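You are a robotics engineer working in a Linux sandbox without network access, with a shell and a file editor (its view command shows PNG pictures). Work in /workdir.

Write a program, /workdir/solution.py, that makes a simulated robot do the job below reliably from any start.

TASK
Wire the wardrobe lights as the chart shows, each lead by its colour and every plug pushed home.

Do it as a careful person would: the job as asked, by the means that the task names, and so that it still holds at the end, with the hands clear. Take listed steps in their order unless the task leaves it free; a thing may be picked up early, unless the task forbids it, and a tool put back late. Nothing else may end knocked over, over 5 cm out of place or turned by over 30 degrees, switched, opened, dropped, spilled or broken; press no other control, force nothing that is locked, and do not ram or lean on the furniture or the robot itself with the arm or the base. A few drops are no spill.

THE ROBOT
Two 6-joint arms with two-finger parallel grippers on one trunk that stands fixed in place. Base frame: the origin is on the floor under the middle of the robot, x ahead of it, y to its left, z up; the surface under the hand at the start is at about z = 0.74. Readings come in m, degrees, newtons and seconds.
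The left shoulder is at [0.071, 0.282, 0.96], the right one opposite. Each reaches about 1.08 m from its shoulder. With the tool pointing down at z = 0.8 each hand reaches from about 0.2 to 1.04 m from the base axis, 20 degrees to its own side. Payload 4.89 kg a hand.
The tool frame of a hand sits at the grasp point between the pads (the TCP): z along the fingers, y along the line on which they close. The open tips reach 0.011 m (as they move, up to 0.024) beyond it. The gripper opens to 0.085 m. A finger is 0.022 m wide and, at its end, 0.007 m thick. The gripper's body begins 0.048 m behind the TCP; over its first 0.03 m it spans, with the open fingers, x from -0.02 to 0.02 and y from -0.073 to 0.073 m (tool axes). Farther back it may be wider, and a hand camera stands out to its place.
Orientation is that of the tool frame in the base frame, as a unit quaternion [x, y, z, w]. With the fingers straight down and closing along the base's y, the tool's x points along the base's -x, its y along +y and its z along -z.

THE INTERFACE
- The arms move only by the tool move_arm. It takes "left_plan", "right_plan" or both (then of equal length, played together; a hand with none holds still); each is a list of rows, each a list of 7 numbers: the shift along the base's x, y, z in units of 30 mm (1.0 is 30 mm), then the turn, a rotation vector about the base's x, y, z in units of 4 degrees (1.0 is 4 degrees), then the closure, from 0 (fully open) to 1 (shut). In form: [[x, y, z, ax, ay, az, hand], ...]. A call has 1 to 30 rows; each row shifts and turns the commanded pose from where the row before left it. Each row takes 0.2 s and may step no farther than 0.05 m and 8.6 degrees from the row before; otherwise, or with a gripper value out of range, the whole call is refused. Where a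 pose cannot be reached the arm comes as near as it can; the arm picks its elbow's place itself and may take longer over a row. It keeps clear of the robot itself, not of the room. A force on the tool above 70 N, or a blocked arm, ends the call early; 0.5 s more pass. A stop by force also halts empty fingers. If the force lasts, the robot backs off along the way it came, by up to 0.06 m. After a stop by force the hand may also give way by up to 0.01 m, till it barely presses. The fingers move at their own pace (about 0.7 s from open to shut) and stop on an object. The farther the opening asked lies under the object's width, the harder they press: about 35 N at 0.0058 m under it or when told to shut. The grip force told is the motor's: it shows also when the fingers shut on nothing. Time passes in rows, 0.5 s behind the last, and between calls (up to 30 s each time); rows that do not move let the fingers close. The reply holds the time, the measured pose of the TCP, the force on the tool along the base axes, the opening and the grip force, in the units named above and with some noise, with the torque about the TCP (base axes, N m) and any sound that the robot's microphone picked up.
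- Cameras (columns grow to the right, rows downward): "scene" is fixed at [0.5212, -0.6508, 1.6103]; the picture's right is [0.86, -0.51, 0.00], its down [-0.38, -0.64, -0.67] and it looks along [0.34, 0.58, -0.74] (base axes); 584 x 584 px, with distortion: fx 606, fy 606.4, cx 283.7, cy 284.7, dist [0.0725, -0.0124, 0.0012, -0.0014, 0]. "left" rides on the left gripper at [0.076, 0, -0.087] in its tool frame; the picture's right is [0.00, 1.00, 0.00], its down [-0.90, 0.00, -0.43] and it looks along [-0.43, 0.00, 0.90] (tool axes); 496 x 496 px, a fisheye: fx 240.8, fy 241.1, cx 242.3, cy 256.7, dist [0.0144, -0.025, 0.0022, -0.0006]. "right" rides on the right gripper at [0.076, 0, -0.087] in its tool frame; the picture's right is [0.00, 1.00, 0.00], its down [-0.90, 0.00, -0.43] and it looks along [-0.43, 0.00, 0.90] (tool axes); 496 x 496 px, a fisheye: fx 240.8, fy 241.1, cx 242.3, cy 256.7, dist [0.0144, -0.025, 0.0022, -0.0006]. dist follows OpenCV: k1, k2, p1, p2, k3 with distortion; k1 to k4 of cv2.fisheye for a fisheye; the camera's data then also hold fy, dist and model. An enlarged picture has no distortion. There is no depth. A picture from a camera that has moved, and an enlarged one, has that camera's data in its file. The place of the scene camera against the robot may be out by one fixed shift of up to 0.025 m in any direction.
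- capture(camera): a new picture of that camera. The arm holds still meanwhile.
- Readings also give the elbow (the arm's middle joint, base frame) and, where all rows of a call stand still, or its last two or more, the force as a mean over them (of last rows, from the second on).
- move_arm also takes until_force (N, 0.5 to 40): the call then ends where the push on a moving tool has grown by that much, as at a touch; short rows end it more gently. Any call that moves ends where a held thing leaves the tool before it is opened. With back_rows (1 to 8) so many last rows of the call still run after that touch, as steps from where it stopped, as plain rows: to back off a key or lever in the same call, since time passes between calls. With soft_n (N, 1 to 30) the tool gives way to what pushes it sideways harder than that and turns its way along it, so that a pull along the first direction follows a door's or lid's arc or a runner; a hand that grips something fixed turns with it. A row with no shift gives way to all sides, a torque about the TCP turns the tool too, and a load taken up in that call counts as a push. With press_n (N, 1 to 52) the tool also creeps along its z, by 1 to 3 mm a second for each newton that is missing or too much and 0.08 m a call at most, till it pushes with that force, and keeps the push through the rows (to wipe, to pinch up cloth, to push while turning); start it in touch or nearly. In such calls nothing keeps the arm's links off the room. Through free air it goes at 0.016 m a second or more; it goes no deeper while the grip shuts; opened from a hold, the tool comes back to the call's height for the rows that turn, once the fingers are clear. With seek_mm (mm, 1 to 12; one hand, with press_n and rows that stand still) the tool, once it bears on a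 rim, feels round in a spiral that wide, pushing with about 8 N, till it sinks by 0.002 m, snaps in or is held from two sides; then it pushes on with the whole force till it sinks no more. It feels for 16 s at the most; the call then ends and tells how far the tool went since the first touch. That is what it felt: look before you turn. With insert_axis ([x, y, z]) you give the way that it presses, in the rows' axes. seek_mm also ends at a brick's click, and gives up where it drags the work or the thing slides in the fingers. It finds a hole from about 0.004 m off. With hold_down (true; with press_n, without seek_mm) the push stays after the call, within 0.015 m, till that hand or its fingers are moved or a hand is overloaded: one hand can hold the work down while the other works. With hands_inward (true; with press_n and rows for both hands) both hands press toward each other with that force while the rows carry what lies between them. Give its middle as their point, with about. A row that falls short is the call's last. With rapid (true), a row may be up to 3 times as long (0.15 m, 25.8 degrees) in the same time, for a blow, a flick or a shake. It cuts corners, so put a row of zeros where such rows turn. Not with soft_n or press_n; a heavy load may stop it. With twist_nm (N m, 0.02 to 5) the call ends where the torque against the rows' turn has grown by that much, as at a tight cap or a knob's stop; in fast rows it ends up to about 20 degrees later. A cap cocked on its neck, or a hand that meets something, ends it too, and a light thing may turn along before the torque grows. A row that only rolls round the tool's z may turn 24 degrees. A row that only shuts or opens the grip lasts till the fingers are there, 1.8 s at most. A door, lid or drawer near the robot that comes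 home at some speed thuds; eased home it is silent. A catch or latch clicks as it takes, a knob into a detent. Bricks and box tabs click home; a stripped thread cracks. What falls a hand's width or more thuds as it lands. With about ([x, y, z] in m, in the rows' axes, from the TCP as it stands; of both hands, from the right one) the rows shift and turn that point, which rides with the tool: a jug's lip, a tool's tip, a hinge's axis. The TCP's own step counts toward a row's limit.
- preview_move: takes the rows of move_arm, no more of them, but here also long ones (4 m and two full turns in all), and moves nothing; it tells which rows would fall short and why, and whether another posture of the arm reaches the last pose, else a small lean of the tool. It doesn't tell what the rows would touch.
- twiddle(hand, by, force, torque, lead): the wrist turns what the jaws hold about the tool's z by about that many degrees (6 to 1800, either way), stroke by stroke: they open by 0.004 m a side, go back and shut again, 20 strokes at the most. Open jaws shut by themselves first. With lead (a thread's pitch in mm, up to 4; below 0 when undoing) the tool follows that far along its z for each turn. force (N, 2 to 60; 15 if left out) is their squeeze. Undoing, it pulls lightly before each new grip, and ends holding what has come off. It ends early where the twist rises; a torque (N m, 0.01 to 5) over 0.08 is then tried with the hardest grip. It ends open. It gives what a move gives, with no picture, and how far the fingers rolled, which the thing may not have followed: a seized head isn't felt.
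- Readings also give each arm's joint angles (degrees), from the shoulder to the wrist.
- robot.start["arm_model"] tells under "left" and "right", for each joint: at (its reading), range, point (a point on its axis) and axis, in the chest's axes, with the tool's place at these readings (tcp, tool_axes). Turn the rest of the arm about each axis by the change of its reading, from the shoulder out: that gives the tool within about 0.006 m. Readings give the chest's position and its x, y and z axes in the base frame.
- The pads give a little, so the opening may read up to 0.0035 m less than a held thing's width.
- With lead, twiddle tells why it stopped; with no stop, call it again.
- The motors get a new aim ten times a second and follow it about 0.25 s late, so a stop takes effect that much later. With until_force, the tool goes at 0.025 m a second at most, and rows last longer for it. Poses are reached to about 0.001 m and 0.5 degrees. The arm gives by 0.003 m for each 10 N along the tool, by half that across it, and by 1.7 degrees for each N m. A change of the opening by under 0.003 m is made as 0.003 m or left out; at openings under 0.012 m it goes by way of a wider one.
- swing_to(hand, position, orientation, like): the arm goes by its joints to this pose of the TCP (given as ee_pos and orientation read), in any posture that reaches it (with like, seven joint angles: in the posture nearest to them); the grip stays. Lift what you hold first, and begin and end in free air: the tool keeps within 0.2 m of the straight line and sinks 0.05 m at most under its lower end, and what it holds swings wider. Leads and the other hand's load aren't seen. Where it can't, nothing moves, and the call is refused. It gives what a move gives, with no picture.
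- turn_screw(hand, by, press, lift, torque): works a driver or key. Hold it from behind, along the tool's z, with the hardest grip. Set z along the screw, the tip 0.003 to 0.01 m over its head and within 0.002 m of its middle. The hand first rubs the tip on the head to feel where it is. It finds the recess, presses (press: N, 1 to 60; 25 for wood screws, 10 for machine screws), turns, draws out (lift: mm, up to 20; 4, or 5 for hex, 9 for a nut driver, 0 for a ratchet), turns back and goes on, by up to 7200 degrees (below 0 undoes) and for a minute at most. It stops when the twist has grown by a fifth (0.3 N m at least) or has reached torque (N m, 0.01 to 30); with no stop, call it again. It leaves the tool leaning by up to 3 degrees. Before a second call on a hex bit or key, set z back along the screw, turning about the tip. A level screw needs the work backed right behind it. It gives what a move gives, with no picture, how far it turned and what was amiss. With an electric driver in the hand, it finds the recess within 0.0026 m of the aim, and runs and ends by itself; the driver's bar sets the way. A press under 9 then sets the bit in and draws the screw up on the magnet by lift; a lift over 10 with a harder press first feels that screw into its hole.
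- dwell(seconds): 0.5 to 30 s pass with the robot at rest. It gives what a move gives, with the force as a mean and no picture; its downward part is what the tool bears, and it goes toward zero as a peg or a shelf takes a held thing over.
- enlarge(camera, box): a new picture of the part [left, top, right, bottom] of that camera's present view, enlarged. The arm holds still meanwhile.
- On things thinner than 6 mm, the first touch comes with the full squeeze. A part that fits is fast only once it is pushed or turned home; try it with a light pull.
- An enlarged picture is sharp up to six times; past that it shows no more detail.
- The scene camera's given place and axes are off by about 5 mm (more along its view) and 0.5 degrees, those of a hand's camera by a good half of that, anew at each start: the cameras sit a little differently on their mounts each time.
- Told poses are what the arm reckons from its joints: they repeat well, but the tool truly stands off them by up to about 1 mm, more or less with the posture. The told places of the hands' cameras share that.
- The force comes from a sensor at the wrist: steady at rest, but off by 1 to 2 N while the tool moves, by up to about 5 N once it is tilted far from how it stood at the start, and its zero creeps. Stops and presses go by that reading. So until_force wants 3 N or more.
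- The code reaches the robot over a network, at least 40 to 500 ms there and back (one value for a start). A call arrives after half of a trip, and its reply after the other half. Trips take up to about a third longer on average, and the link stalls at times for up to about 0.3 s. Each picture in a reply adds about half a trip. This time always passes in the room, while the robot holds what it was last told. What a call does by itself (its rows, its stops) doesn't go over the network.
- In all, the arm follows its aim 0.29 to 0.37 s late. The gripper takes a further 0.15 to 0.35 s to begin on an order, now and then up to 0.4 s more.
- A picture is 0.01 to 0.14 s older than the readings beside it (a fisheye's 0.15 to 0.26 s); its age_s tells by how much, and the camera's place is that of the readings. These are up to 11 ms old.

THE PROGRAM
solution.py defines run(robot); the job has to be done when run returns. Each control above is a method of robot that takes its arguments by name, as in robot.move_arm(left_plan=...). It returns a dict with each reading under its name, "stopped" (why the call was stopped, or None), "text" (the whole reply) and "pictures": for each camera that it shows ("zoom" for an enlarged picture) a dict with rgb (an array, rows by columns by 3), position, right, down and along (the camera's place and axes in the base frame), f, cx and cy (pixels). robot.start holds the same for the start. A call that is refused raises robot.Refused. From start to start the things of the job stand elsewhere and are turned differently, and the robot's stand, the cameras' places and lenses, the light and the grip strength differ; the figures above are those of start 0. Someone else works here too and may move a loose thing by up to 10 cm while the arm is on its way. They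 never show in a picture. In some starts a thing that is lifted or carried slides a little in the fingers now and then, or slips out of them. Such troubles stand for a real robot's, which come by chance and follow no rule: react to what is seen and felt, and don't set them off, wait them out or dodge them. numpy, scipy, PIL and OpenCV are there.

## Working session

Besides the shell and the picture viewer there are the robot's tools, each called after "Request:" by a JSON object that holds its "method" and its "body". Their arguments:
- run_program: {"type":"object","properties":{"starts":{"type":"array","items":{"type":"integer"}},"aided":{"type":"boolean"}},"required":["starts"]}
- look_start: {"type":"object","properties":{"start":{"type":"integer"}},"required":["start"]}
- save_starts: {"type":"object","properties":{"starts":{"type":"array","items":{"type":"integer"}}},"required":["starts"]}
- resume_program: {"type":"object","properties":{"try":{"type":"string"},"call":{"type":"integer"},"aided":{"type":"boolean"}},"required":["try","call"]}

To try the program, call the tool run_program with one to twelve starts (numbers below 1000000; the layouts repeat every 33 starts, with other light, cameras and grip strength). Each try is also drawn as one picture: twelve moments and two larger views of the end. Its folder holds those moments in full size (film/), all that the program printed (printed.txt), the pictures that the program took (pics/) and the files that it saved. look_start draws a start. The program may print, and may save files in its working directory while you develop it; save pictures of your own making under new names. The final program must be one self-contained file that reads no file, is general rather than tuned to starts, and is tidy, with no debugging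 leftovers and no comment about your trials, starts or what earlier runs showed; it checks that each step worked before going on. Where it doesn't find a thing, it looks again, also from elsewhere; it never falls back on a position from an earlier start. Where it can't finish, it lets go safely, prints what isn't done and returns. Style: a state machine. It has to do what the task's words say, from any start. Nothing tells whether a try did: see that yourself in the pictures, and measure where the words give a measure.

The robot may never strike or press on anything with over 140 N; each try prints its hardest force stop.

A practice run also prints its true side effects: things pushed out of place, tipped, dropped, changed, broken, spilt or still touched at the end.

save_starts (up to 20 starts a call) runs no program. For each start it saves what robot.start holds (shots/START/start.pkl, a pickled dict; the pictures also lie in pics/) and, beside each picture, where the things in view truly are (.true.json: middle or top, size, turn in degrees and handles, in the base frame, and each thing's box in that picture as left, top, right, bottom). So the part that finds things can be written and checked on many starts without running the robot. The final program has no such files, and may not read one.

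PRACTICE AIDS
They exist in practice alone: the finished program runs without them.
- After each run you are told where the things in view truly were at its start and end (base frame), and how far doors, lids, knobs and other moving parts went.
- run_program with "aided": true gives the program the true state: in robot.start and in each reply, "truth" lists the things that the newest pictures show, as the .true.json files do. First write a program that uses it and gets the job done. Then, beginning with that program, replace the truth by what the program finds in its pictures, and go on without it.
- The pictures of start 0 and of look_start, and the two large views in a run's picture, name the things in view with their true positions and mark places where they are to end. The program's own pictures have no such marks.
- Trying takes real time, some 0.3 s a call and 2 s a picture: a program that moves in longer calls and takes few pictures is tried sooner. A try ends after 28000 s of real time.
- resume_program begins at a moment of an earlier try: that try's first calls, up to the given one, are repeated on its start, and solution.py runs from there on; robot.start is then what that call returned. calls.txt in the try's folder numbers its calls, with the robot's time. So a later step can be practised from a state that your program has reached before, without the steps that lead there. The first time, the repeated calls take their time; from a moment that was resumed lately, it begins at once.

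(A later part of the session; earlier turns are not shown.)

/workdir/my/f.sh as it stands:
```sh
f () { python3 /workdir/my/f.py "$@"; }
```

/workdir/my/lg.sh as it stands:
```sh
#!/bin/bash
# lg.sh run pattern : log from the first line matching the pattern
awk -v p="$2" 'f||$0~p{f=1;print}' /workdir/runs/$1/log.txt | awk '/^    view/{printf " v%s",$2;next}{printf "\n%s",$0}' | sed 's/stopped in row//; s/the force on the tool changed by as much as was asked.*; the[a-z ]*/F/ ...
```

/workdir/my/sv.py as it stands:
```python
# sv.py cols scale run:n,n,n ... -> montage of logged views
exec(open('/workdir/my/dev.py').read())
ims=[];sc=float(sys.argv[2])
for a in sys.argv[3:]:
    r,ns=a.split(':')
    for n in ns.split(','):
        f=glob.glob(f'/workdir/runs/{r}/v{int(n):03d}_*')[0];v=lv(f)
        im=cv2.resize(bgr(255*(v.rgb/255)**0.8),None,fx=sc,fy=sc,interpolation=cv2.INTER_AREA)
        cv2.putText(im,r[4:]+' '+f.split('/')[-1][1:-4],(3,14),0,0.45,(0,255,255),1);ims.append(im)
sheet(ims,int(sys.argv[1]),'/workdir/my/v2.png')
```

Request:
{"method": "run_program", "body": {"starts": [50,83,62,85,37,65,98,86,56,41,46,47], "aided": true}}

```text
start 50: the program ran to its end; ended at 723 s after 343 calls; force stops 0; side effects: none; picture: runs/016_start50/film.png
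truly, at the start (base frame, m): red lead middle [0.773, 0.432, 0.743]; red plug middle [0.848, 0.541, 0.746], turned -68.0 degrees; red plug middle [0.903, 0.407, 0.746], turned -68.0 degrees; black lead middle [0.572, 0.423, 0.743]; black plug middle [0.696, 0.465, 0.747], turned -104.0 degrees; black plug middle [0.661, 0.326, 0.746], turned -104.0 degrees; yellow lead middle [0.551, -0.259, 0.743]; yellow plug middle [0.679, -0.231, 0.746], turned -111.0 degrees; yellow plug middle [0.628, -0.366, 0.746], turned -111.0 degrees; blue lead middle [0.97, -0.254, 0.745]; blue plug middle [1.086, -0.166, 0.746], turned -94.0 degrees; blue plug middle [1.065, -0.301, 0.746], turned -91.0 degrees
truly, at the end (base frame, m): red lead middle [0.585, 0.217, 0.752]; red plug middle [0.695, 0.255, 0.769], turned -90.0 degrees; red plug middle [0.695, 0.185, 0.769], turned -90.0 degrees; black lead middle [0.585, 0.103, 0.754]; black plug middle [0.696, 0.135, 0.77], turned -90.0 degrees; black plug middle [0.696, 0.077, 0.77], turned -90.0 degrees; yellow lead middle [0.591, -0.067, 0.753]; yellow plug middle [0.696, 0.03, 0.77], turned -90.0 degrees; yellow plug middle [0.695, -0.165, 0.769], turned -90.0 degrees; blue lead middle [0.591, -0.086, 0.758]; blue plug middle [0.696, -0.017, 0.77], turned -90.0 degrees; blue plug middle [0.696, -0.1, 0.77], turned -90.0 degrees
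All eight plugs are home.

start 83: the program ran to its end; ended at 688 s after 347 calls; force stops 0; side effects: none; picture: runs/016_start83/film.png
truly, at the start (base frame, m): red lead middle [0.773, 0.432, 0.743]; red plug middle [0.848, 0.541, 0.746], turned -68.0 degrees; red plug middle [0.903, 0.408, 0.746], turned -68.0 degrees; black lead middle [0.572, 0.423, 0.743]; black plug middle [0.696, 0.465, 0.747], turned -104.0 degrees; black plug middle [0.661, 0.326, 0.746], turned -104.0 degrees; yellow lead middle [0.551, -0.259, 0.743]; yellow plug middle [0.68, -0.231, 0.746], turned -111.0 degrees; yellow plug middle [0.628, -0.366, 0.746], turned -111.0 degrees; blue lead middle [0.97, -0.254, 0.745]; blue plug middle [1.086, -0.166, 0.746], turned -94.0 degrees; blue plug middle [1.065, -0.301, 0.746], turned -91.0 degrees
truly, at the end (base frame, m): red lead middle [0.585, 0.217, 0.754]; red plug middle [0.696, 0.255, 0.77], turned -90.0 degrees; red plug middle [0.696, 0.185, 0.77], turned -90.0 degrees; black lead middle [0.585, 0.102, 0.754]; black plug middle [0.696, 0.135, 0.77], turned -90.0 degrees; black plug middle [0.696, 0.077, 0.77], turned -90.0 degrees; yellow lead middle [0.591, -0.067, 0.753]; yellow plug middle [0.696, 0.03, 0.77], turned -90.0 degrees; yellow plug middle [0.696, -0.165, 0.77], turned -90.0 degrees; blue lead middle [0.591, -0.086, 0.758]; blue plug middle [0.696, -0.017, 0.77], turned -90.0 degrees; blue plug middle [0.696, -0.1, 0.77], turned -90.0 degrees
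All eight plugs are home.

start 62: the program ran to its end; ended at 627 s after 321 calls; force stops 0; side effects: none; picture: runs/016_start62/film.png
truly, at the start (base frame, m): red lead middle [0.724, 0.511, 0.743]; red plug middle [0.813, 0.607, 0.746], turned -76.0 degrees; red plug middle [0.848, 0.468, 0.746], turned -76.0 degrees; black lead middle [0.49, 0.406, 0.741]; black plug middle [0.609, 0.462, 0.746], turned -98.0 degrees; black plug middle [0.59, 0.32, 0.746], turned -97.0 degrees; yellow lead middle [0.498, -0.144, 0.742]; yellow plug middle [0.614, -0.081, 0.746], turned -95.0 degrees; yellow plug middle [0.603, -0.224, 0.746], turned -95.0 degrees; blue lead middle [0.933, -0.206, 0.743]; blue plug middle [1.071, -0.17, 0.746], turned -116.0 degrees; blue plug middle [1.007, -0.299, 0.746], turned -116.0 degrees
truly, at the end (base frame, m): red lead middle [0.585, 0.267, 0.754]; red plug middle [0.696, 0.305, 0.77], turned -90.0 degrees; red plug middle [0.696, 0.235, 0.77], turned -90.0 degrees; black lead middle [0.586, 0.152, 0.754]; black plug middle [0.696, 0.185, 0.77], turned -90.0 degrees; black plug middle [0.696, 0.127, 0.77], turned -90.0 degrees; yellow lead middle [0.591, -0.017, 0.752]; yellow plug middle [0.695, 0.08, 0.769], turned -90.0 degrees; yellow plug middle [0.695, -0.115, 0.769], turned -91.0 degrees; blue lead middle [0.596, -0.03, 0.76]; blue plug middle [0.696, 0.033, 0.77], turned 90.0 degrees; blue plug middle [0.696, -0.05, 0.77], turned 90.0 degrees
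All eight plugs are home.

start 85: the program ran to its end; ended at 767 s after 427 calls; force stops 0; side effects: none; picture: runs/016_start85/film.png
truly, at the start (base frame, m): red lead middle [0.789, 0.386, 0.743]; red plug middle [0.902, 0.453, 0.746], turned -92.0 degrees; red plug middle [0.896, 0.309, 0.746], turned -92.0 degrees; black lead middle [0.515, 0.362, 0.742]; black plug middle [0.577, 0.478, 0.746], turned -61.0 degrees; black plug middle [0.647, 0.352, 0.746], turned -61.0 degrees; yellow lead middle [0.524, -0.157, 0.743]; yellow plug middle [0.65, -0.117, 0.746], turned -106.0 degrees; yellow plug middle [0.61, -0.256, 0.746], turned -106.0 degrees; blue lead middle [0.917, -0.335, 0.743]; blue plug middle [0.979, -0.218, 0.746], turned -61.0 degrees; blue plug middle [1.049, -0.344, 0.746], turned -61.0 degrees
truly, at the end (base frame, m): red lead middle [0.585, 0.217, 0.753]; red plug middle [0.695, 0.255, 0.769], turned -90.0 degrees; red plug middle [0.696, 0.185, 0.77], turned -90.0 degrees; black lead middle [0.586, 0.102, 0.754]; black plug middle [0.696, 0.135, 0.77], turned -90.0 degrees; black plug middle [0.696, 0.077, 0.77], turned -90.0 degrees; yellow lead middle [0.591, -0.067, 0.752]; yellow plug middle [0.695, 0.03, 0.769], turned -90.0 degrees; yellow plug middle [0.696, -0.165, 0.769], turned -90.0 degrees; blue lead middle [0.598, -0.034, 0.76]; blue plug middle [0.695, -0.017, 0.769], turned 90.0 degrees; blue plug middle [0.695, -0.1, 0.771], turned 90.0 degrees
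All eight plugs are home.

start 37: the program ran to its end; ended at 653 s after 327 calls; force stops 0; side effects: none; picture: runs/016_start37/film.png
truly, at the start (base frame, m): red lead middle [0.839, 0.482, 0.743]; red plug middle [0.971, 0.482, 0.746], turned -123.0 degrees; red plug middle [0.892, 0.362, 0.746], turned -123.0 degrees; black lead middle [0.584, 0.286, 0.743]; black plug middle [0.653, 0.398, 0.746], turned -65.0 degrees; black plug middle [0.714, 0.268, 0.746], turned -65.0 degrees; yellow lead middle [0.528, -0.233, 0.74]; yellow plug middle [0.649, -0.181, 0.746], turned -100.0 degrees; yellow plug middle [0.625, -0.322, 0.746], turned -100.0 degrees; blue lead middle [0.956, -0.256, 0.743]; blue plug middle [1.096, -0.25, 0.746], turned -126.0 degrees; blue plug middle [1.011, -0.366, 0.746], turned -126.0 degrees
truly, at the end (base frame, m): red lead middle [0.635, 0.217, 0.754]; red plug middle [0.746, 0.255, 0.77], turned -90.0 degrees; red plug middle [0.746, 0.185, 0.77], turned -90.0 degrees; black lead middle [0.636, 0.102, 0.754]; black plug middle [0.746, 0.135, 0.77], turned -90.0 degrees; black plug middle [0.746, 0.077, 0.77], turned -90.0 degrees; yellow lead middle [0.641, -0.067, 0.753]; yellow plug middle [0.746, 0.03, 0.77], turned -90.0 degrees; yellow plug middle [0.746, -0.165, 0.77], turned -90.0 degrees; blue lead middle [0.65, -0.085, 0.76]; blue plug middle [0.746, -0.017, 0.77], turned 91.0 degrees; blue plug middle [0.746, -0.1, 0.77], turned 90.0 degrees
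All eight plugs are home.

start 65: the program ran to its end; ended at 856 s after 382 calls; force stops 0; side effects: none; picture: runs/016_start65/film.png
truly, at the start (base frame, m): red lead middle [0.805, 0.359, 0.743]; red plug middle [0.908, 0.44, 0.746], turned -85.0 degrees; red plug middle [0.922, 0.297, 0.746], turned -85.0 degrees; black lead middle [0.555, 0.308, 0.742]; black plug middle [0.64, 0.409, 0.746], turned -73.0 degrees; black plug middle [0.681, 0.271, 0.746], turned -73.0 degrees; yellow lead middle [0.787, -0.366, 0.743]; yellow plug middle [0.911, -0.312, 0.746], turned -99.0 degrees; yellow plug middle [0.881, -0.452, 0.746], turned -98.0 degrees; blue lead middle [0.777, -0.335, 0.744]; blue plug middle [0.89, -0.269, 0.746], turned -93.0 degrees; blue plug middle [0.884, -0.413, 0.746], turned -94.0 degrees
truly, at the end (base frame, m): red lead middle [0.635, 0.167, 0.754]; red plug middle [0.746, 0.205, 0.77], turned -90.0 degrees; red plug middle [0.746, 0.135, 0.77], turned -90.0 degrees; black lead middle [0.636, 0.052, 0.754]; black plug middle [0.746, 0.085, 0.77], turned -90.0 degrees; black plug middle [0.746, 0.027, 0.77], turned -90.0 degrees; yellow lead middle [0.642, -0.121, 0.752]; yellow plug middle [0.746, -0.02, 0.77], turned -90.0 degrees; yellow plug middle [0.746, -0.215, 0.77], turned -90.0 degrees; blue lead middle [0.635, -0.106, 0.754]; blue plug middle [0.746, -0.067, 0.77], turned -90.0 degrees; blue plug middle [0.746, -0.15, 0.77], turned -90.0 degrees
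All eight plugs are home.

start 98: the program ran to its end; ended at 705 s after 357 calls; force stops 0; side effects: none; picture: runs/016_start98/film.png
truly, at the start (base frame, m): red lead middle [0.805, 0.359, 0.743]; red plug middle [0.908, 0.44, 0.746], turned -85.0 degrees; red plug middle [0.922, 0.297, 0.746], turned -85.0 degrees; black lead middle [0.555, 0.308, 0.742]; black plug middle [0.64, 0.409, 0.746], turned -73.0 degrees; black plug middle [0.681, 0.271, 0.746], turned -73.0 degrees; yellow lead middle [0.787, -0.366, 0.743]; yellow plug middle [0.911, -0.312, 0.746], turned -99.0 degrees; yellow plug middle [0.881, -0.452, 0.746], turned -98.0 degrees; blue lead middle [0.777, -0.335, 0.744]; blue plug middle [0.89, -0.269, 0.746], turned -93.0 degrees; blue plug middle [0.884, -0.413, 0.746], turned -94.0 degrees
truly, at the end (base frame, m): red lead middle [0.635, 0.167, 0.754]; red plug middle [0.746, 0.205, 0.77], turned -90.0 degrees; red plug middle [0.746, 0.135, 0.77], turned -90.0 degrees; black lead middle [0.636, 0.052, 0.754]; black plug middle [0.746, 0.085, 0.77], turned -90.0 degrees; black plug middle [0.746, 0.027, 0.77], turned -90.0 degrees; yellow lead middle [0.669, -0.102, 0.765]; yellow plug middle [0.746, -0.02, 0.77], turned -90.0 degrees; yellow plug middle [0.746, -0.215, 0.77], turned -90.0 degrees; blue lead middle [0.691, -0.065, 0.755]; blue plug middle [0.746, -0.067, 0.77], turned 91.0 degrees; blue plug middle [0.746, -0.15, 0.77], turned 90.0 degrees
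All eight plugs are home.

start 86: the program ran to its end; ended at 756 s after 379 calls; force stops 0; side effects: none; picture: runs/016_start86/film.png
truly, at the start (base frame, m): red lead middle [0.813, 0.479, 0.743]; red plug middle [0.889, 0.557, 0.746], turned -76.0 degrees; red plug middle [0.925, 0.417, 0.746], turned -76.0 degrees; black lead middle [0.66, 0.481, 0.743]; black plug middle [0.775, 0.546, 0.747], turned -94.0 degrees; black plug middle [0.766, 0.402, 0.746], turned -94.0 degrees; yellow lead middle [0.803, -0.32, 0.743]; yellow plug middle [0.844, -0.194, 0.746], turned -52.0 degrees; yellow plug middle [0.933, -0.307, 0.746], turned -53.0 degrees; blue lead middle [0.872, -0.298, 0.744]; blue plug middle [0.932, -0.18, 0.746], turned -61.0 degrees; blue plug middle [1.003, -0.305, 0.746], turned -58.0 degrees
truly, at the end (base frame, m): red lead middle [0.7, 0.281, 0.755]; red plug middle [0.796, 0.305, 0.77], turned -90.0 degrees; red plug middle [0.796, 0.235, 0.77], turned -90.0 degrees; black lead middle [0.685, 0.154, 0.754]; black plug middle [0.796, 0.185, 0.77], turned -90.0 degrees; black plug middle [0.796, 0.127, 0.77], turned -90.0 degrees; yellow lead middle [0.691, -0.019, 0.752]; yellow plug middle [0.796, 0.08, 0.77], turned -90.0 degrees; yellow plug middle [0.795, -0.115, 0.769], turned -90.0 degrees; blue lead middle [0.684, -0.009, 0.755]; blue plug middle [0.796, 0.033, 0.77], turned -90.0 degrees; blue plug middle [0.796, -0.05, 0.77], turned -90.0 degrees
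All eight plugs are home.

start 56: the program ran to its end; ended at 769 s after 344 calls; force stops 0; side effects: none; picture: runs/016_start56/film.png
truly, at the start (base frame, m): red lead middle [0.829, 0.23, 0.743]; red plug middle [0.898, 0.342, 0.746], turned -64.0 degrees; red plug middle [0.96, 0.212, 0.746], turned -64.0 degrees; black lead middle [0.625, 0.273, 0.743]; black plug middle [0.751, 0.312, 0.746], turned -105.0 degrees; black plug middle [0.712, 0.174, 0.746], turned -105.0 degrees; yellow lead middle [0.783, -0.484, 0.743]; yellow plug middle [0.899, -0.421, 0.746], turned -95.0 degrees; yellow plug middle [0.887, -0.565, 0.746], turned -95.0 degrees; blue lead middle [0.781, -0.596, 0.744]; blue plug middle [0.843, -0.48, 0.746], turned -61.0 degrees; blue plug middle [0.912, -0.606, 0.746], turned -61.0 degrees
truly, at the end (base frame, m): red lead middle [0.635, 0.067, 0.754]; red plug middle [0.746, 0.105, 0.77], turned -90.0 degrees; red plug middle [0.746, 0.035, 0.77], turned -90.0 degrees; black lead middle [0.636, -0.048, 0.754]; black plug middle [0.746, -0.015, 0.77], turned -90.0 degrees; black plug middle [0.746, -0.073, 0.77], turned -90.0 degrees; yellow lead middle [0.64, -0.218, 0.755]; yellow plug middle [0.746, -0.12, 0.77], turned -89.0 degrees; yellow plug middle [0.746, -0.315, 0.77], turned -90.0 degrees; blue lead middle [0.635, -0.206, 0.752]; blue plug middle [0.746, -0.167, 0.77], turned -90.0 degrees; blue plug middle [0.746, -0.25, 0.77], turned -90.0 degrees
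All eight plugs are home.

start 41: the program ran to its end; ended at 728 s after 338 calls; force stops 0; side effects: none; picture: runs/016_start41/film.png
truly, at the start (base frame, m): red lead middle [0.932, 0.271, 0.743]; red plug middle [1.044, 0.308, 0.746], turned -96.0 degrees; red plug middle [1.028, 0.165, 0.746], turned -96.0 degrees; black lead middle [0.674, 0.292, 0.743]; black plug middle [0.793, 0.348, 0.746], turned -98.0 degrees; black plug middle [0.773, 0.205, 0.746], turned -98.0 degrees; yellow lead middle [0.716, -0.353, 0.744]; yellow plug middle [0.765, -0.231, 0.746], turned -55.0 degrees; yellow plug middle [0.849, -0.349, 0.747], turned -55.0 degrees; blue lead middle [0.843, -0.384, 0.743]; blue plug middle [0.965, -0.336, 0.746], turned -102.0 degrees; blue plug middle [0.936, -0.477, 0.746], turned -102.0 degrees
truly, at the end (base frame, m): red lead middle [0.687, 0.143, 0.754]; red plug middle [0.796, 0.155, 0.769], turned -90.0 degrees; red plug middle [0.796, 0.085, 0.77], turned -90.0 degrees; black lead middle [0.685, 0.001, 0.754]; black plug middle [0.796, 0.035, 0.77], turned -89.0 degrees; black plug middle [0.796, -0.023, 0.77], turned -90.0 degrees; yellow lead middle [0.693, -0.17, 0.753]; yellow plug middle [0.796, -0.07, 0.77], turned -90.0 degrees; yellow plug middle [0.796, -0.265, 0.77], turned -90.0 degrees; blue lead middle [0.685, -0.157, 0.754]; blue plug middle [0.796, -0.117, 0.77], turned -90.0 degrees; blue plug middle [0.796, -0.2, 0.77], turned -89.0 degrees
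All eight plugs are home.

start 46: the program ran to its end; ended at 634 s after 339 calls; force stops 0; side effects: none; picture: runs/016_start46/film.png
truly, at the start (base frame, m): red lead middle [0.826, 0.357, 0.743]; red plug middle [0.958, 0.361, 0.746], turned -122.0 degrees; red plug middle [0.883, 0.238, 0.746], turned -122.0 degrees; black lead middle [0.605, 0.276, 0.743]; black plug middle [0.662, 0.386, 0.746], turned -55.0 degrees; black plug middle [0.744, 0.268, 0.746], turned -56.0 degrees; yellow lead middle [0.473, -0.347, 0.739]; yellow plug middle [0.586, -0.279, 0.746], turned -92.0 degrees; yellow plug middle [0.581, -0.423, 0.746], turned -92.0 degrees; blue lead middle [0.803, -0.427, 0.743]; blue plug middle [0.874, -0.316, 0.746], turned -66.0 degrees; blue plug middle [0.933, -0.448, 0.746], turned -66.0 degrees
truly, at the end (base frame, m): red lead middle [0.595, 0.15, 0.758]; red plug middle [0.696, 0.205, 0.77], turned 90.0 degrees; red plug middle [0.695, 0.135, 0.769], turned 90.0 degrees; black lead middle [0.595, 0.041, 0.773]; black plug middle [0.696, 0.027, 0.77], turned -90.0 degrees; black plug middle [0.696, 0.085, 0.77], turned 90.0 degrees; yellow lead middle [0.591, -0.117, 0.753]; yellow plug middle [0.696, -0.02, 0.77], turned -90.0 degrees; yellow plug middle [0.696, -0.215, 0.77], turned -90.0 degrees; blue lead middle [0.585, -0.107, 0.754]; blue plug middle [0.695, -0.067, 0.769], turned -90.0 degrees; blue plug middle [0.696, -0.15, 0.77], turned -90.0 degrees
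All eight plugs are home.

start 47: the program ran to its end; ended at 657 s after 337 calls; force stops 0; side effects: none; picture: runs/016_start47/film.png
truly, at the start (base frame, m): red lead middle [0.8, 0.421, 0.743]; red plug middle [0.902, 0.503, 0.746], turned -84.0 degrees; red plug middle [0.919, 0.36, 0.746], turned -87.0 degrees; black lead middle [0.682, 0.38, 0.743]; black plug middle [0.738, 0.498, 0.746], turned -58.0 degrees; black plug middle [0.814, 0.376, 0.747], turned -59.0 degrees; yellow lead middle [0.639, -0.114, 0.743]; yellow plug middle [0.764, -0.07, 0.746], turned -104.0 degrees; yellow plug middle [0.73, -0.21, 0.746], turned -104.0 degrees; blue lead middle [0.932, -0.219, 0.743]; blue plug middle [1.064, -0.219, 0.746], turned -123.0 degrees; blue plug middle [0.985, -0.339, 0.746], turned -123.0 degrees
truly, at the end (base frame, m): red lead middle [0.685, 0.268, 0.754]; red plug middle [0.796, 0.305, 0.77], turned -90.0 degrees; red plug middle [0.796, 0.235, 0.77], turned -90.0 degrees; black lead middle [0.685, 0.158, 0.754]; black plug middle [0.796, 0.185, 0.77], turned -90.0 degrees; black plug middle [0.795, 0.127, 0.77], turned -90.0 degrees; yellow lead middle [0.691, -0.017, 0.753]; yellow plug middle [0.796, 0.08, 0.77], turned -90.0 degrees; yellow plug middle [0.796, -0.115, 0.77], turned -90.0 degrees; blue lead middle [0.685, -0.007, 0.754]; blue plug middle [0.795, 0.033, 0.769], turned -90.0 degrees; blue plug middle [0.796, -0.05, 0.77], turned -90.0 degrees
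All eight plugs are home.
```

```bash
cd /workdir && . my/f.sh && f '016_*' | grep -v "|bring_f v[0-9]* pinch \[[^]]*\] 0.00[23][0-9]* \[[^]]*\]$" | grep -v "clean\|\[\[[^|]*\]\]$" | cut -c1-230 | awk '/^==/{n=0} n++<12'; echo; grep -h "^    push" runs/01[456]_*/log.txt | grep '!' | python3 -c "
import sys,re,numpy as np
F=[];M=[]
for l in sys.stdin:
    s=re.findall(r'(-?\d+\.\d):(-?\d+)(!?)',l);i=[k for k,x in enumerate(s) if x[2]][0]
    F.append(max(int(x[1]) for x in s[:i+1]));M.append(max(int(x[1]) for x in s))
print(len(F),np.percentile(F,[0,50,90,99,100]),max(M))"
```

```text
== 016_start37 rea 886 clock 652.6
== 016_start41 rea 958 clock 727.8
  sea yellow s7 try2 t=107 v16 [[26,-284,-10 ]] |inspect v17 |fetch v18 pinch [ 28. 335] 0.0028 [ -31 -264 27]
== 016_start46 rea 858 clock 634.1
  sea black s2 try2 t=220 v29 [[34,260 ,10 ]] |inspect v30 |fetch v31 pinch [48. 20.] 0.0024 [-31 225 26. ]
== 016_start47 rea 925 clock 657.3
  sea black s3 try1 t=156 v22 [[1,274 ,30 ],[-74,395,30 ]] |inspect v23 |fetch v24 pinch [40. 31] 0.0032 [-53 239 26]
== 016_start50 rea 935 clock 722.4
  sea blue s5 try1 t=473 v48 v49 [[375,-217,0 ]] |bring_f pinch None 0.0258 [ 60 -420 280]
  sea blue s5 try1 t=479 v50 [[373,-217,0 ]] |bring_f pinch None 0.0258 [ 59 -419 279]
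  sea blue s5 try1 t=532 v55 [[-48 ,-290,0 ],[-35,-382,20 ]] |inspect v56 |fetch v57 pinch [28. 49] 0.0023 [ -97 -306 26]
== 016_start56 rea 1006 clock 769.1
  sea blue s5 try1 t=232 v24 [[-32,-397,-20 ],[-17,-490,-10]] |inspect v25 |grasp v26 v27 |carry |insert v28 PF PT! |confirm v29
== 016_start62 rea 856 clock 626.7
== 016_start65 rea 1075 clock 855.5
  sea yellow s7 try2 t=306 v30 [[-22,-364 ,-70 ]] |inspect v31 |grasp v32 v33 STOP w=0.0259
  sea yellow s7 try3 t=333 v34 [[-22,-362 ,-70 ]] |inspect v35 |grasp v36 v37 STOP w=0.0259
  sea yellow s7 try4 t=359 v38 [[-22,-364 ,-70 ]] |inspect v39 |fetch v40 pinch [ 32. -66.] 0.0032 [ -44 -311 25]
== 016_start83 rea 953 clock 687.5
  sea blue s5 try1 t=449 v48 v49 [[373,-218,0 ]] |bring_f pinch None 0.0259 [ 60 -420 279]
  sea blue s5 try1 t=455 v50 [[373,-218,0 ]] |bring_f pinch None 0.0259 [ 60 -420 280]
  sea blue s5 try1 t=505 v55 [[-44,-287,0 ],[-32,-382 ,20 ]] |inspect v56 |fetch v57 pinch [28. 50] 0.0024 [ -94 -305 25]
== 016_start85 rea 1056 clock 766.8
  sea blue s5 try1 t=434 v48 [[268,-268,30]] |bring_f v49 pinch [200. 130.] 0.0015 [ 152 -418 26]
  sea blue s5 try1 t=471 v50 [[-45,-336 ,40 ],[-15,-360 ,-10 ]] |inspect v51 |grasp v52 v53 |carry |insert v54 PF PF PF PT |confirm v55 |reseat PF |confirm v56 |unplug |put_dow STOP
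== 016_start86 rea 1054 clock 756.1
  sea blue s5 try1 t=493 v50 [[34,-267,-40 ],[42,-359,-20 ]] |inspect v51
  sea blue s5 try2 t=500 v52 [[32,-267,-40 ],[38,-357,-20 ]] |inspect v53 |fetch v54 pinch [168. 66] 0.0022 [-114 -233 26]
  sea blue s5 try3 t=536 v55 [[-123,-330,30 ],[-65,-398,60 ]] |inspect v56 |fetch v57 pinch [28. 29] 0.0033 [-171 -358 26]
  sea blue s5 try4 t=567 v58 [[-81,-390,60 ],[-57,-404,110 ]] |inspect v59 |fetch v60 pinch [28. 61] 0.0033 [-107 -438. 25]
== 016_start98 rea 983 clock 704.9
  sea yellow s4 try1 t=175 v22 [[147,-316,-10 ],[116,-456,-10 ]] |bring_f v23 STOP pinch [ 228. -130.] 0.0027 [ -22 -331 27]
  sea yellow s7 try2 t=276 v30 [[-27 ,-363,-60 ]] |inspect v31 |grasp v32 v33 |carry |insert v34 PF PF PT! |confirm v35
  sea blue s5 try1 t=364 v36 [[-12,-256 ,-10 ],[-36,-277,-70 ]] |inspect v37 |fetch v38 pinch [32. -6] 0.0031 [ -86. -245 26]

286 [ 8.   15.   20.   28.75 42.  ] 45
```

```bash
cd /workdir && my/lg.sh 016_start85 "inspect blue s5 try1" 26 200; my/lg.sh 016_start98 "grasp yellow s7 try2" 14 200;  grep "^    push" runs/01[456]_*/log.txt | grep '!' | grep ":3[0-9] .*!\|:4[0-9]" | cut -c6-230; python3 my/sv.py 4 0.6 016_start85:51,52,53,54 016_start98:31,32,33,34
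```

```text
inspect blue s5 try1 t=474 call=248 v51
 fit 1 [ -45.5 -334.8 6.5] [43.8 0. -0.1] 0.98 err [0. 0.8 1.1] -179 tilt 90
grasp blue s5 try1 t=477 call=250 v52 v53
 fit 2 [ -46.1 -335. 6.5] [43.8 0. -0. ] 0.98 err [-0.6 0.5 1.1] -179 tilt 90
 w 0.0132 at [ -53. -341.9 29.2] 44 18 [ 1.2 -0.1 1.7]
carry blue s5 try1 t=492 call=258
 w 0.0128 at [-45.2 -70.1 53.5] 0 18 [-0.2 0.1 -0.9]
insert blue s5 try1 t=513 call=261 v54
 INHAND true-est [-1. -0.5 3.6] 180.0 107
 mouth None
 fit 1 [-35.5 -68.3 35.9] [-0. 0. 0.] 0.62 err [1. 2.3 1.5] 180 tilt 107
 AFTER true-est [-2.2 -2.3 -0.6]
 push False -2.4:0 -0.1:-0 2.0:-0 3.3:0 4.6:4 4.5:10 4.6:15 4.6:22 4.7:27 3.8:0 [0. 0.1 0. ]
 AFTER true-est [ 2.5 -2.2 -4. ]
 push False -2.0:0 -1.0:1 -0.1:5 0.0:11 -0.1:16 -0.0:22 -1.0:1 [-0.7 -0.1 0.1]
 AFTER true-est [ 2.5 -2.2 -4. ]
 push False -1.6:-0 -0.2:2 -0.1:6 -0.2:12 -0.2:18 -0.1:24 -0.2:0 [0. 0.2 0.3]
 AFTER true-est [ 2.5 -2.2 -4. ]
 push True -1.8:-0 -0.6:0 0.9:2 1.2:6 2.8:10 2.9:16 3.0:22 3.5:25 4.5:28 4.8:32 5.3:36 7.0:36 11.5:28 11.5:34 12.4:37 13.3:40 13.2:45 13.3:51 13.1:-0 [ 0.4 4. -1.4]
confirm blue s5 try1 t=585 call=314 v55
 fit 1 [-18.4 -69.2 30. ] [1.5 0. 3. ] 0.9 err [-0.8 0.3 5.6] -180 tilt 103
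reseat blue s5 try2 t=587 call=316
 push False -19.0:5 -18.8:8 -18.6:14 -18.3:19 -18.1:24 -18.1:27 -18.0:34 -18.0:40 -18.1:45 -18.0:51 -18.9:3 [-2.8 -0.6 -0.9]
confirm blue s5 try2 t=614 call=333 v56
 fit 1 [-19.3 -70.2 30. ] [ 3.8 0. -5.7] 0.89 err [-0.8 1.4 4.6] -178 tilt 101

grasp yellow s7 try2 t=282 call=139 v32 v33
 fit 2 [ -27.2 -365.8 6.9] [-62.9 0. 6.3] 1.0 err [-0. -1.6 0.2] 0 tilt 90
 w 0.0133 at [ -30.6 -357.3 28.4] -63 18 [-0.7 -1. 0.7]
carry yellow s7 try2 t=297 call=147
 w 0.0129 at [ -44.9 -216.2 51.6] 0 18 [ 0. -0.3 0.5]
insert yellow s7 try2 t=314 call=150 v34
 INHAND true-est [0.1 1.2 0.7] 1.0 90
 mouth [ 0. -0.8 0.2]
 fit 1 [ -35.8 -216.8 30.9] [0.2 0. 0. ] 1.0 err [-0.1 -1.6 0.2] -1 tilt 90
 AFTER true-est [-0.1 1.6 -0. ]
 push False -2.4:0 -0.7:2 0.1:6 0.1:11 0.0:16 0.3:22 2.3:-6 [6.4 0.1 0.1]
 AFTER true-est [-0.1 1.6 -0. ]
 push False -1.7:0 -0.5:3 0.2:8 0.1:13 0.2:19 0.3:22 0.4:1 [-1.1 0.2 -0.4]
014_start32/log.txt:    push True -1.9:0 -0.3:1 1.2:5 2.0:7 2.4:10 3.4:15 3.9:18 5.0:22 5.1:26 5.1:34 5.1:38 8.5:35 9.7:36! 12.3:40 12.5:-3 [ 3.5  3.3 -6.1]
016_start37/log.txt:    push True -2.2:0 -0.4:0 1.1:4 1.1:7 1.7:14 4.2:13 4.8:16 5.4:20 5.6:24 5.6:30 7.5:33 7.5:37 8.1:42 10.1:41! 12.6:45 12.3:-0 [ 0.1 -2.3 -5.9]
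016_start86/log.txt:    push True -2.1:0 0.4:0 1.3:4 1.9:7 2.4:11 4.0:11 4.8:16 5.6:20 5.9:24 5.9:29 6.1:33 9.9:30! 11.8:37 11.7:-2 [ 2.5  2.8 -3.3]
```

View /workdir/my/v2.png

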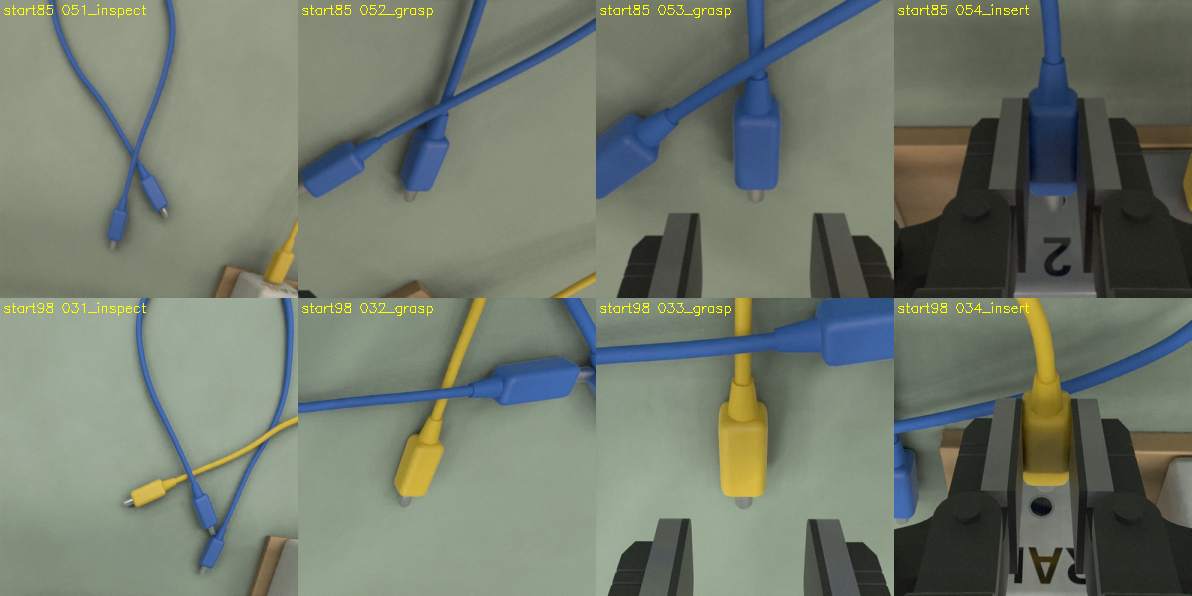

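```bash
cd /workdir && for f in runs/01[0-6]_*/log.txt runs/009_*/log.txt; do grep -B1 -A4 "mouth None" $f | tr '\n' ' ' | sed 's/--/\n/g; s/  */ /g' | sed "s|^|${f:5:12} |" | grep INHAND | sed 's/true-est//g; s/fit 1 \[[^]]*\] \[[^]]*\]//; s/err.*push/push/' | cut -c1-130; done; cat runs/01[0-6]_*/log.txt runs/009_*/log.txt | grep -c "mouth"
```

```text
013_start32/  INHAND  [ 0.4 -0.4 -0.6] -1.0 119 mouth None  0.38 push False -2.1:0 0.1:1 1.5:0 3.6:2 3.5:10 3.6:14 3.5:18 3.6:26 2
016_start85/  INHAND  [-1. -0.5 3.6] 180.0 107 mouth None  0.62 push False -2.4:0 -0.1:-0 2.0:-0 3.3:0 4.6:4 4.5:10 4.6:15 4.6:22 
009_start16/  INHAND  [-0.7 -0.2 6.3] 0.0 115 mouth None  0.75 push True -2.2:0 -0.0:0 2.0:0 4.4:0 4.7:4 4.6:11 4.8:18 6.0:19 8.0:
009_start16/  INHAND  [ 2.5 -1.1 0.3] 178.0 108 mouth None  0.45 push False -2.0:-1 0.3:-1 1.7:2 1.7:7 1.9:13 1.7:18 2.7:24 1.7:-1
510
```

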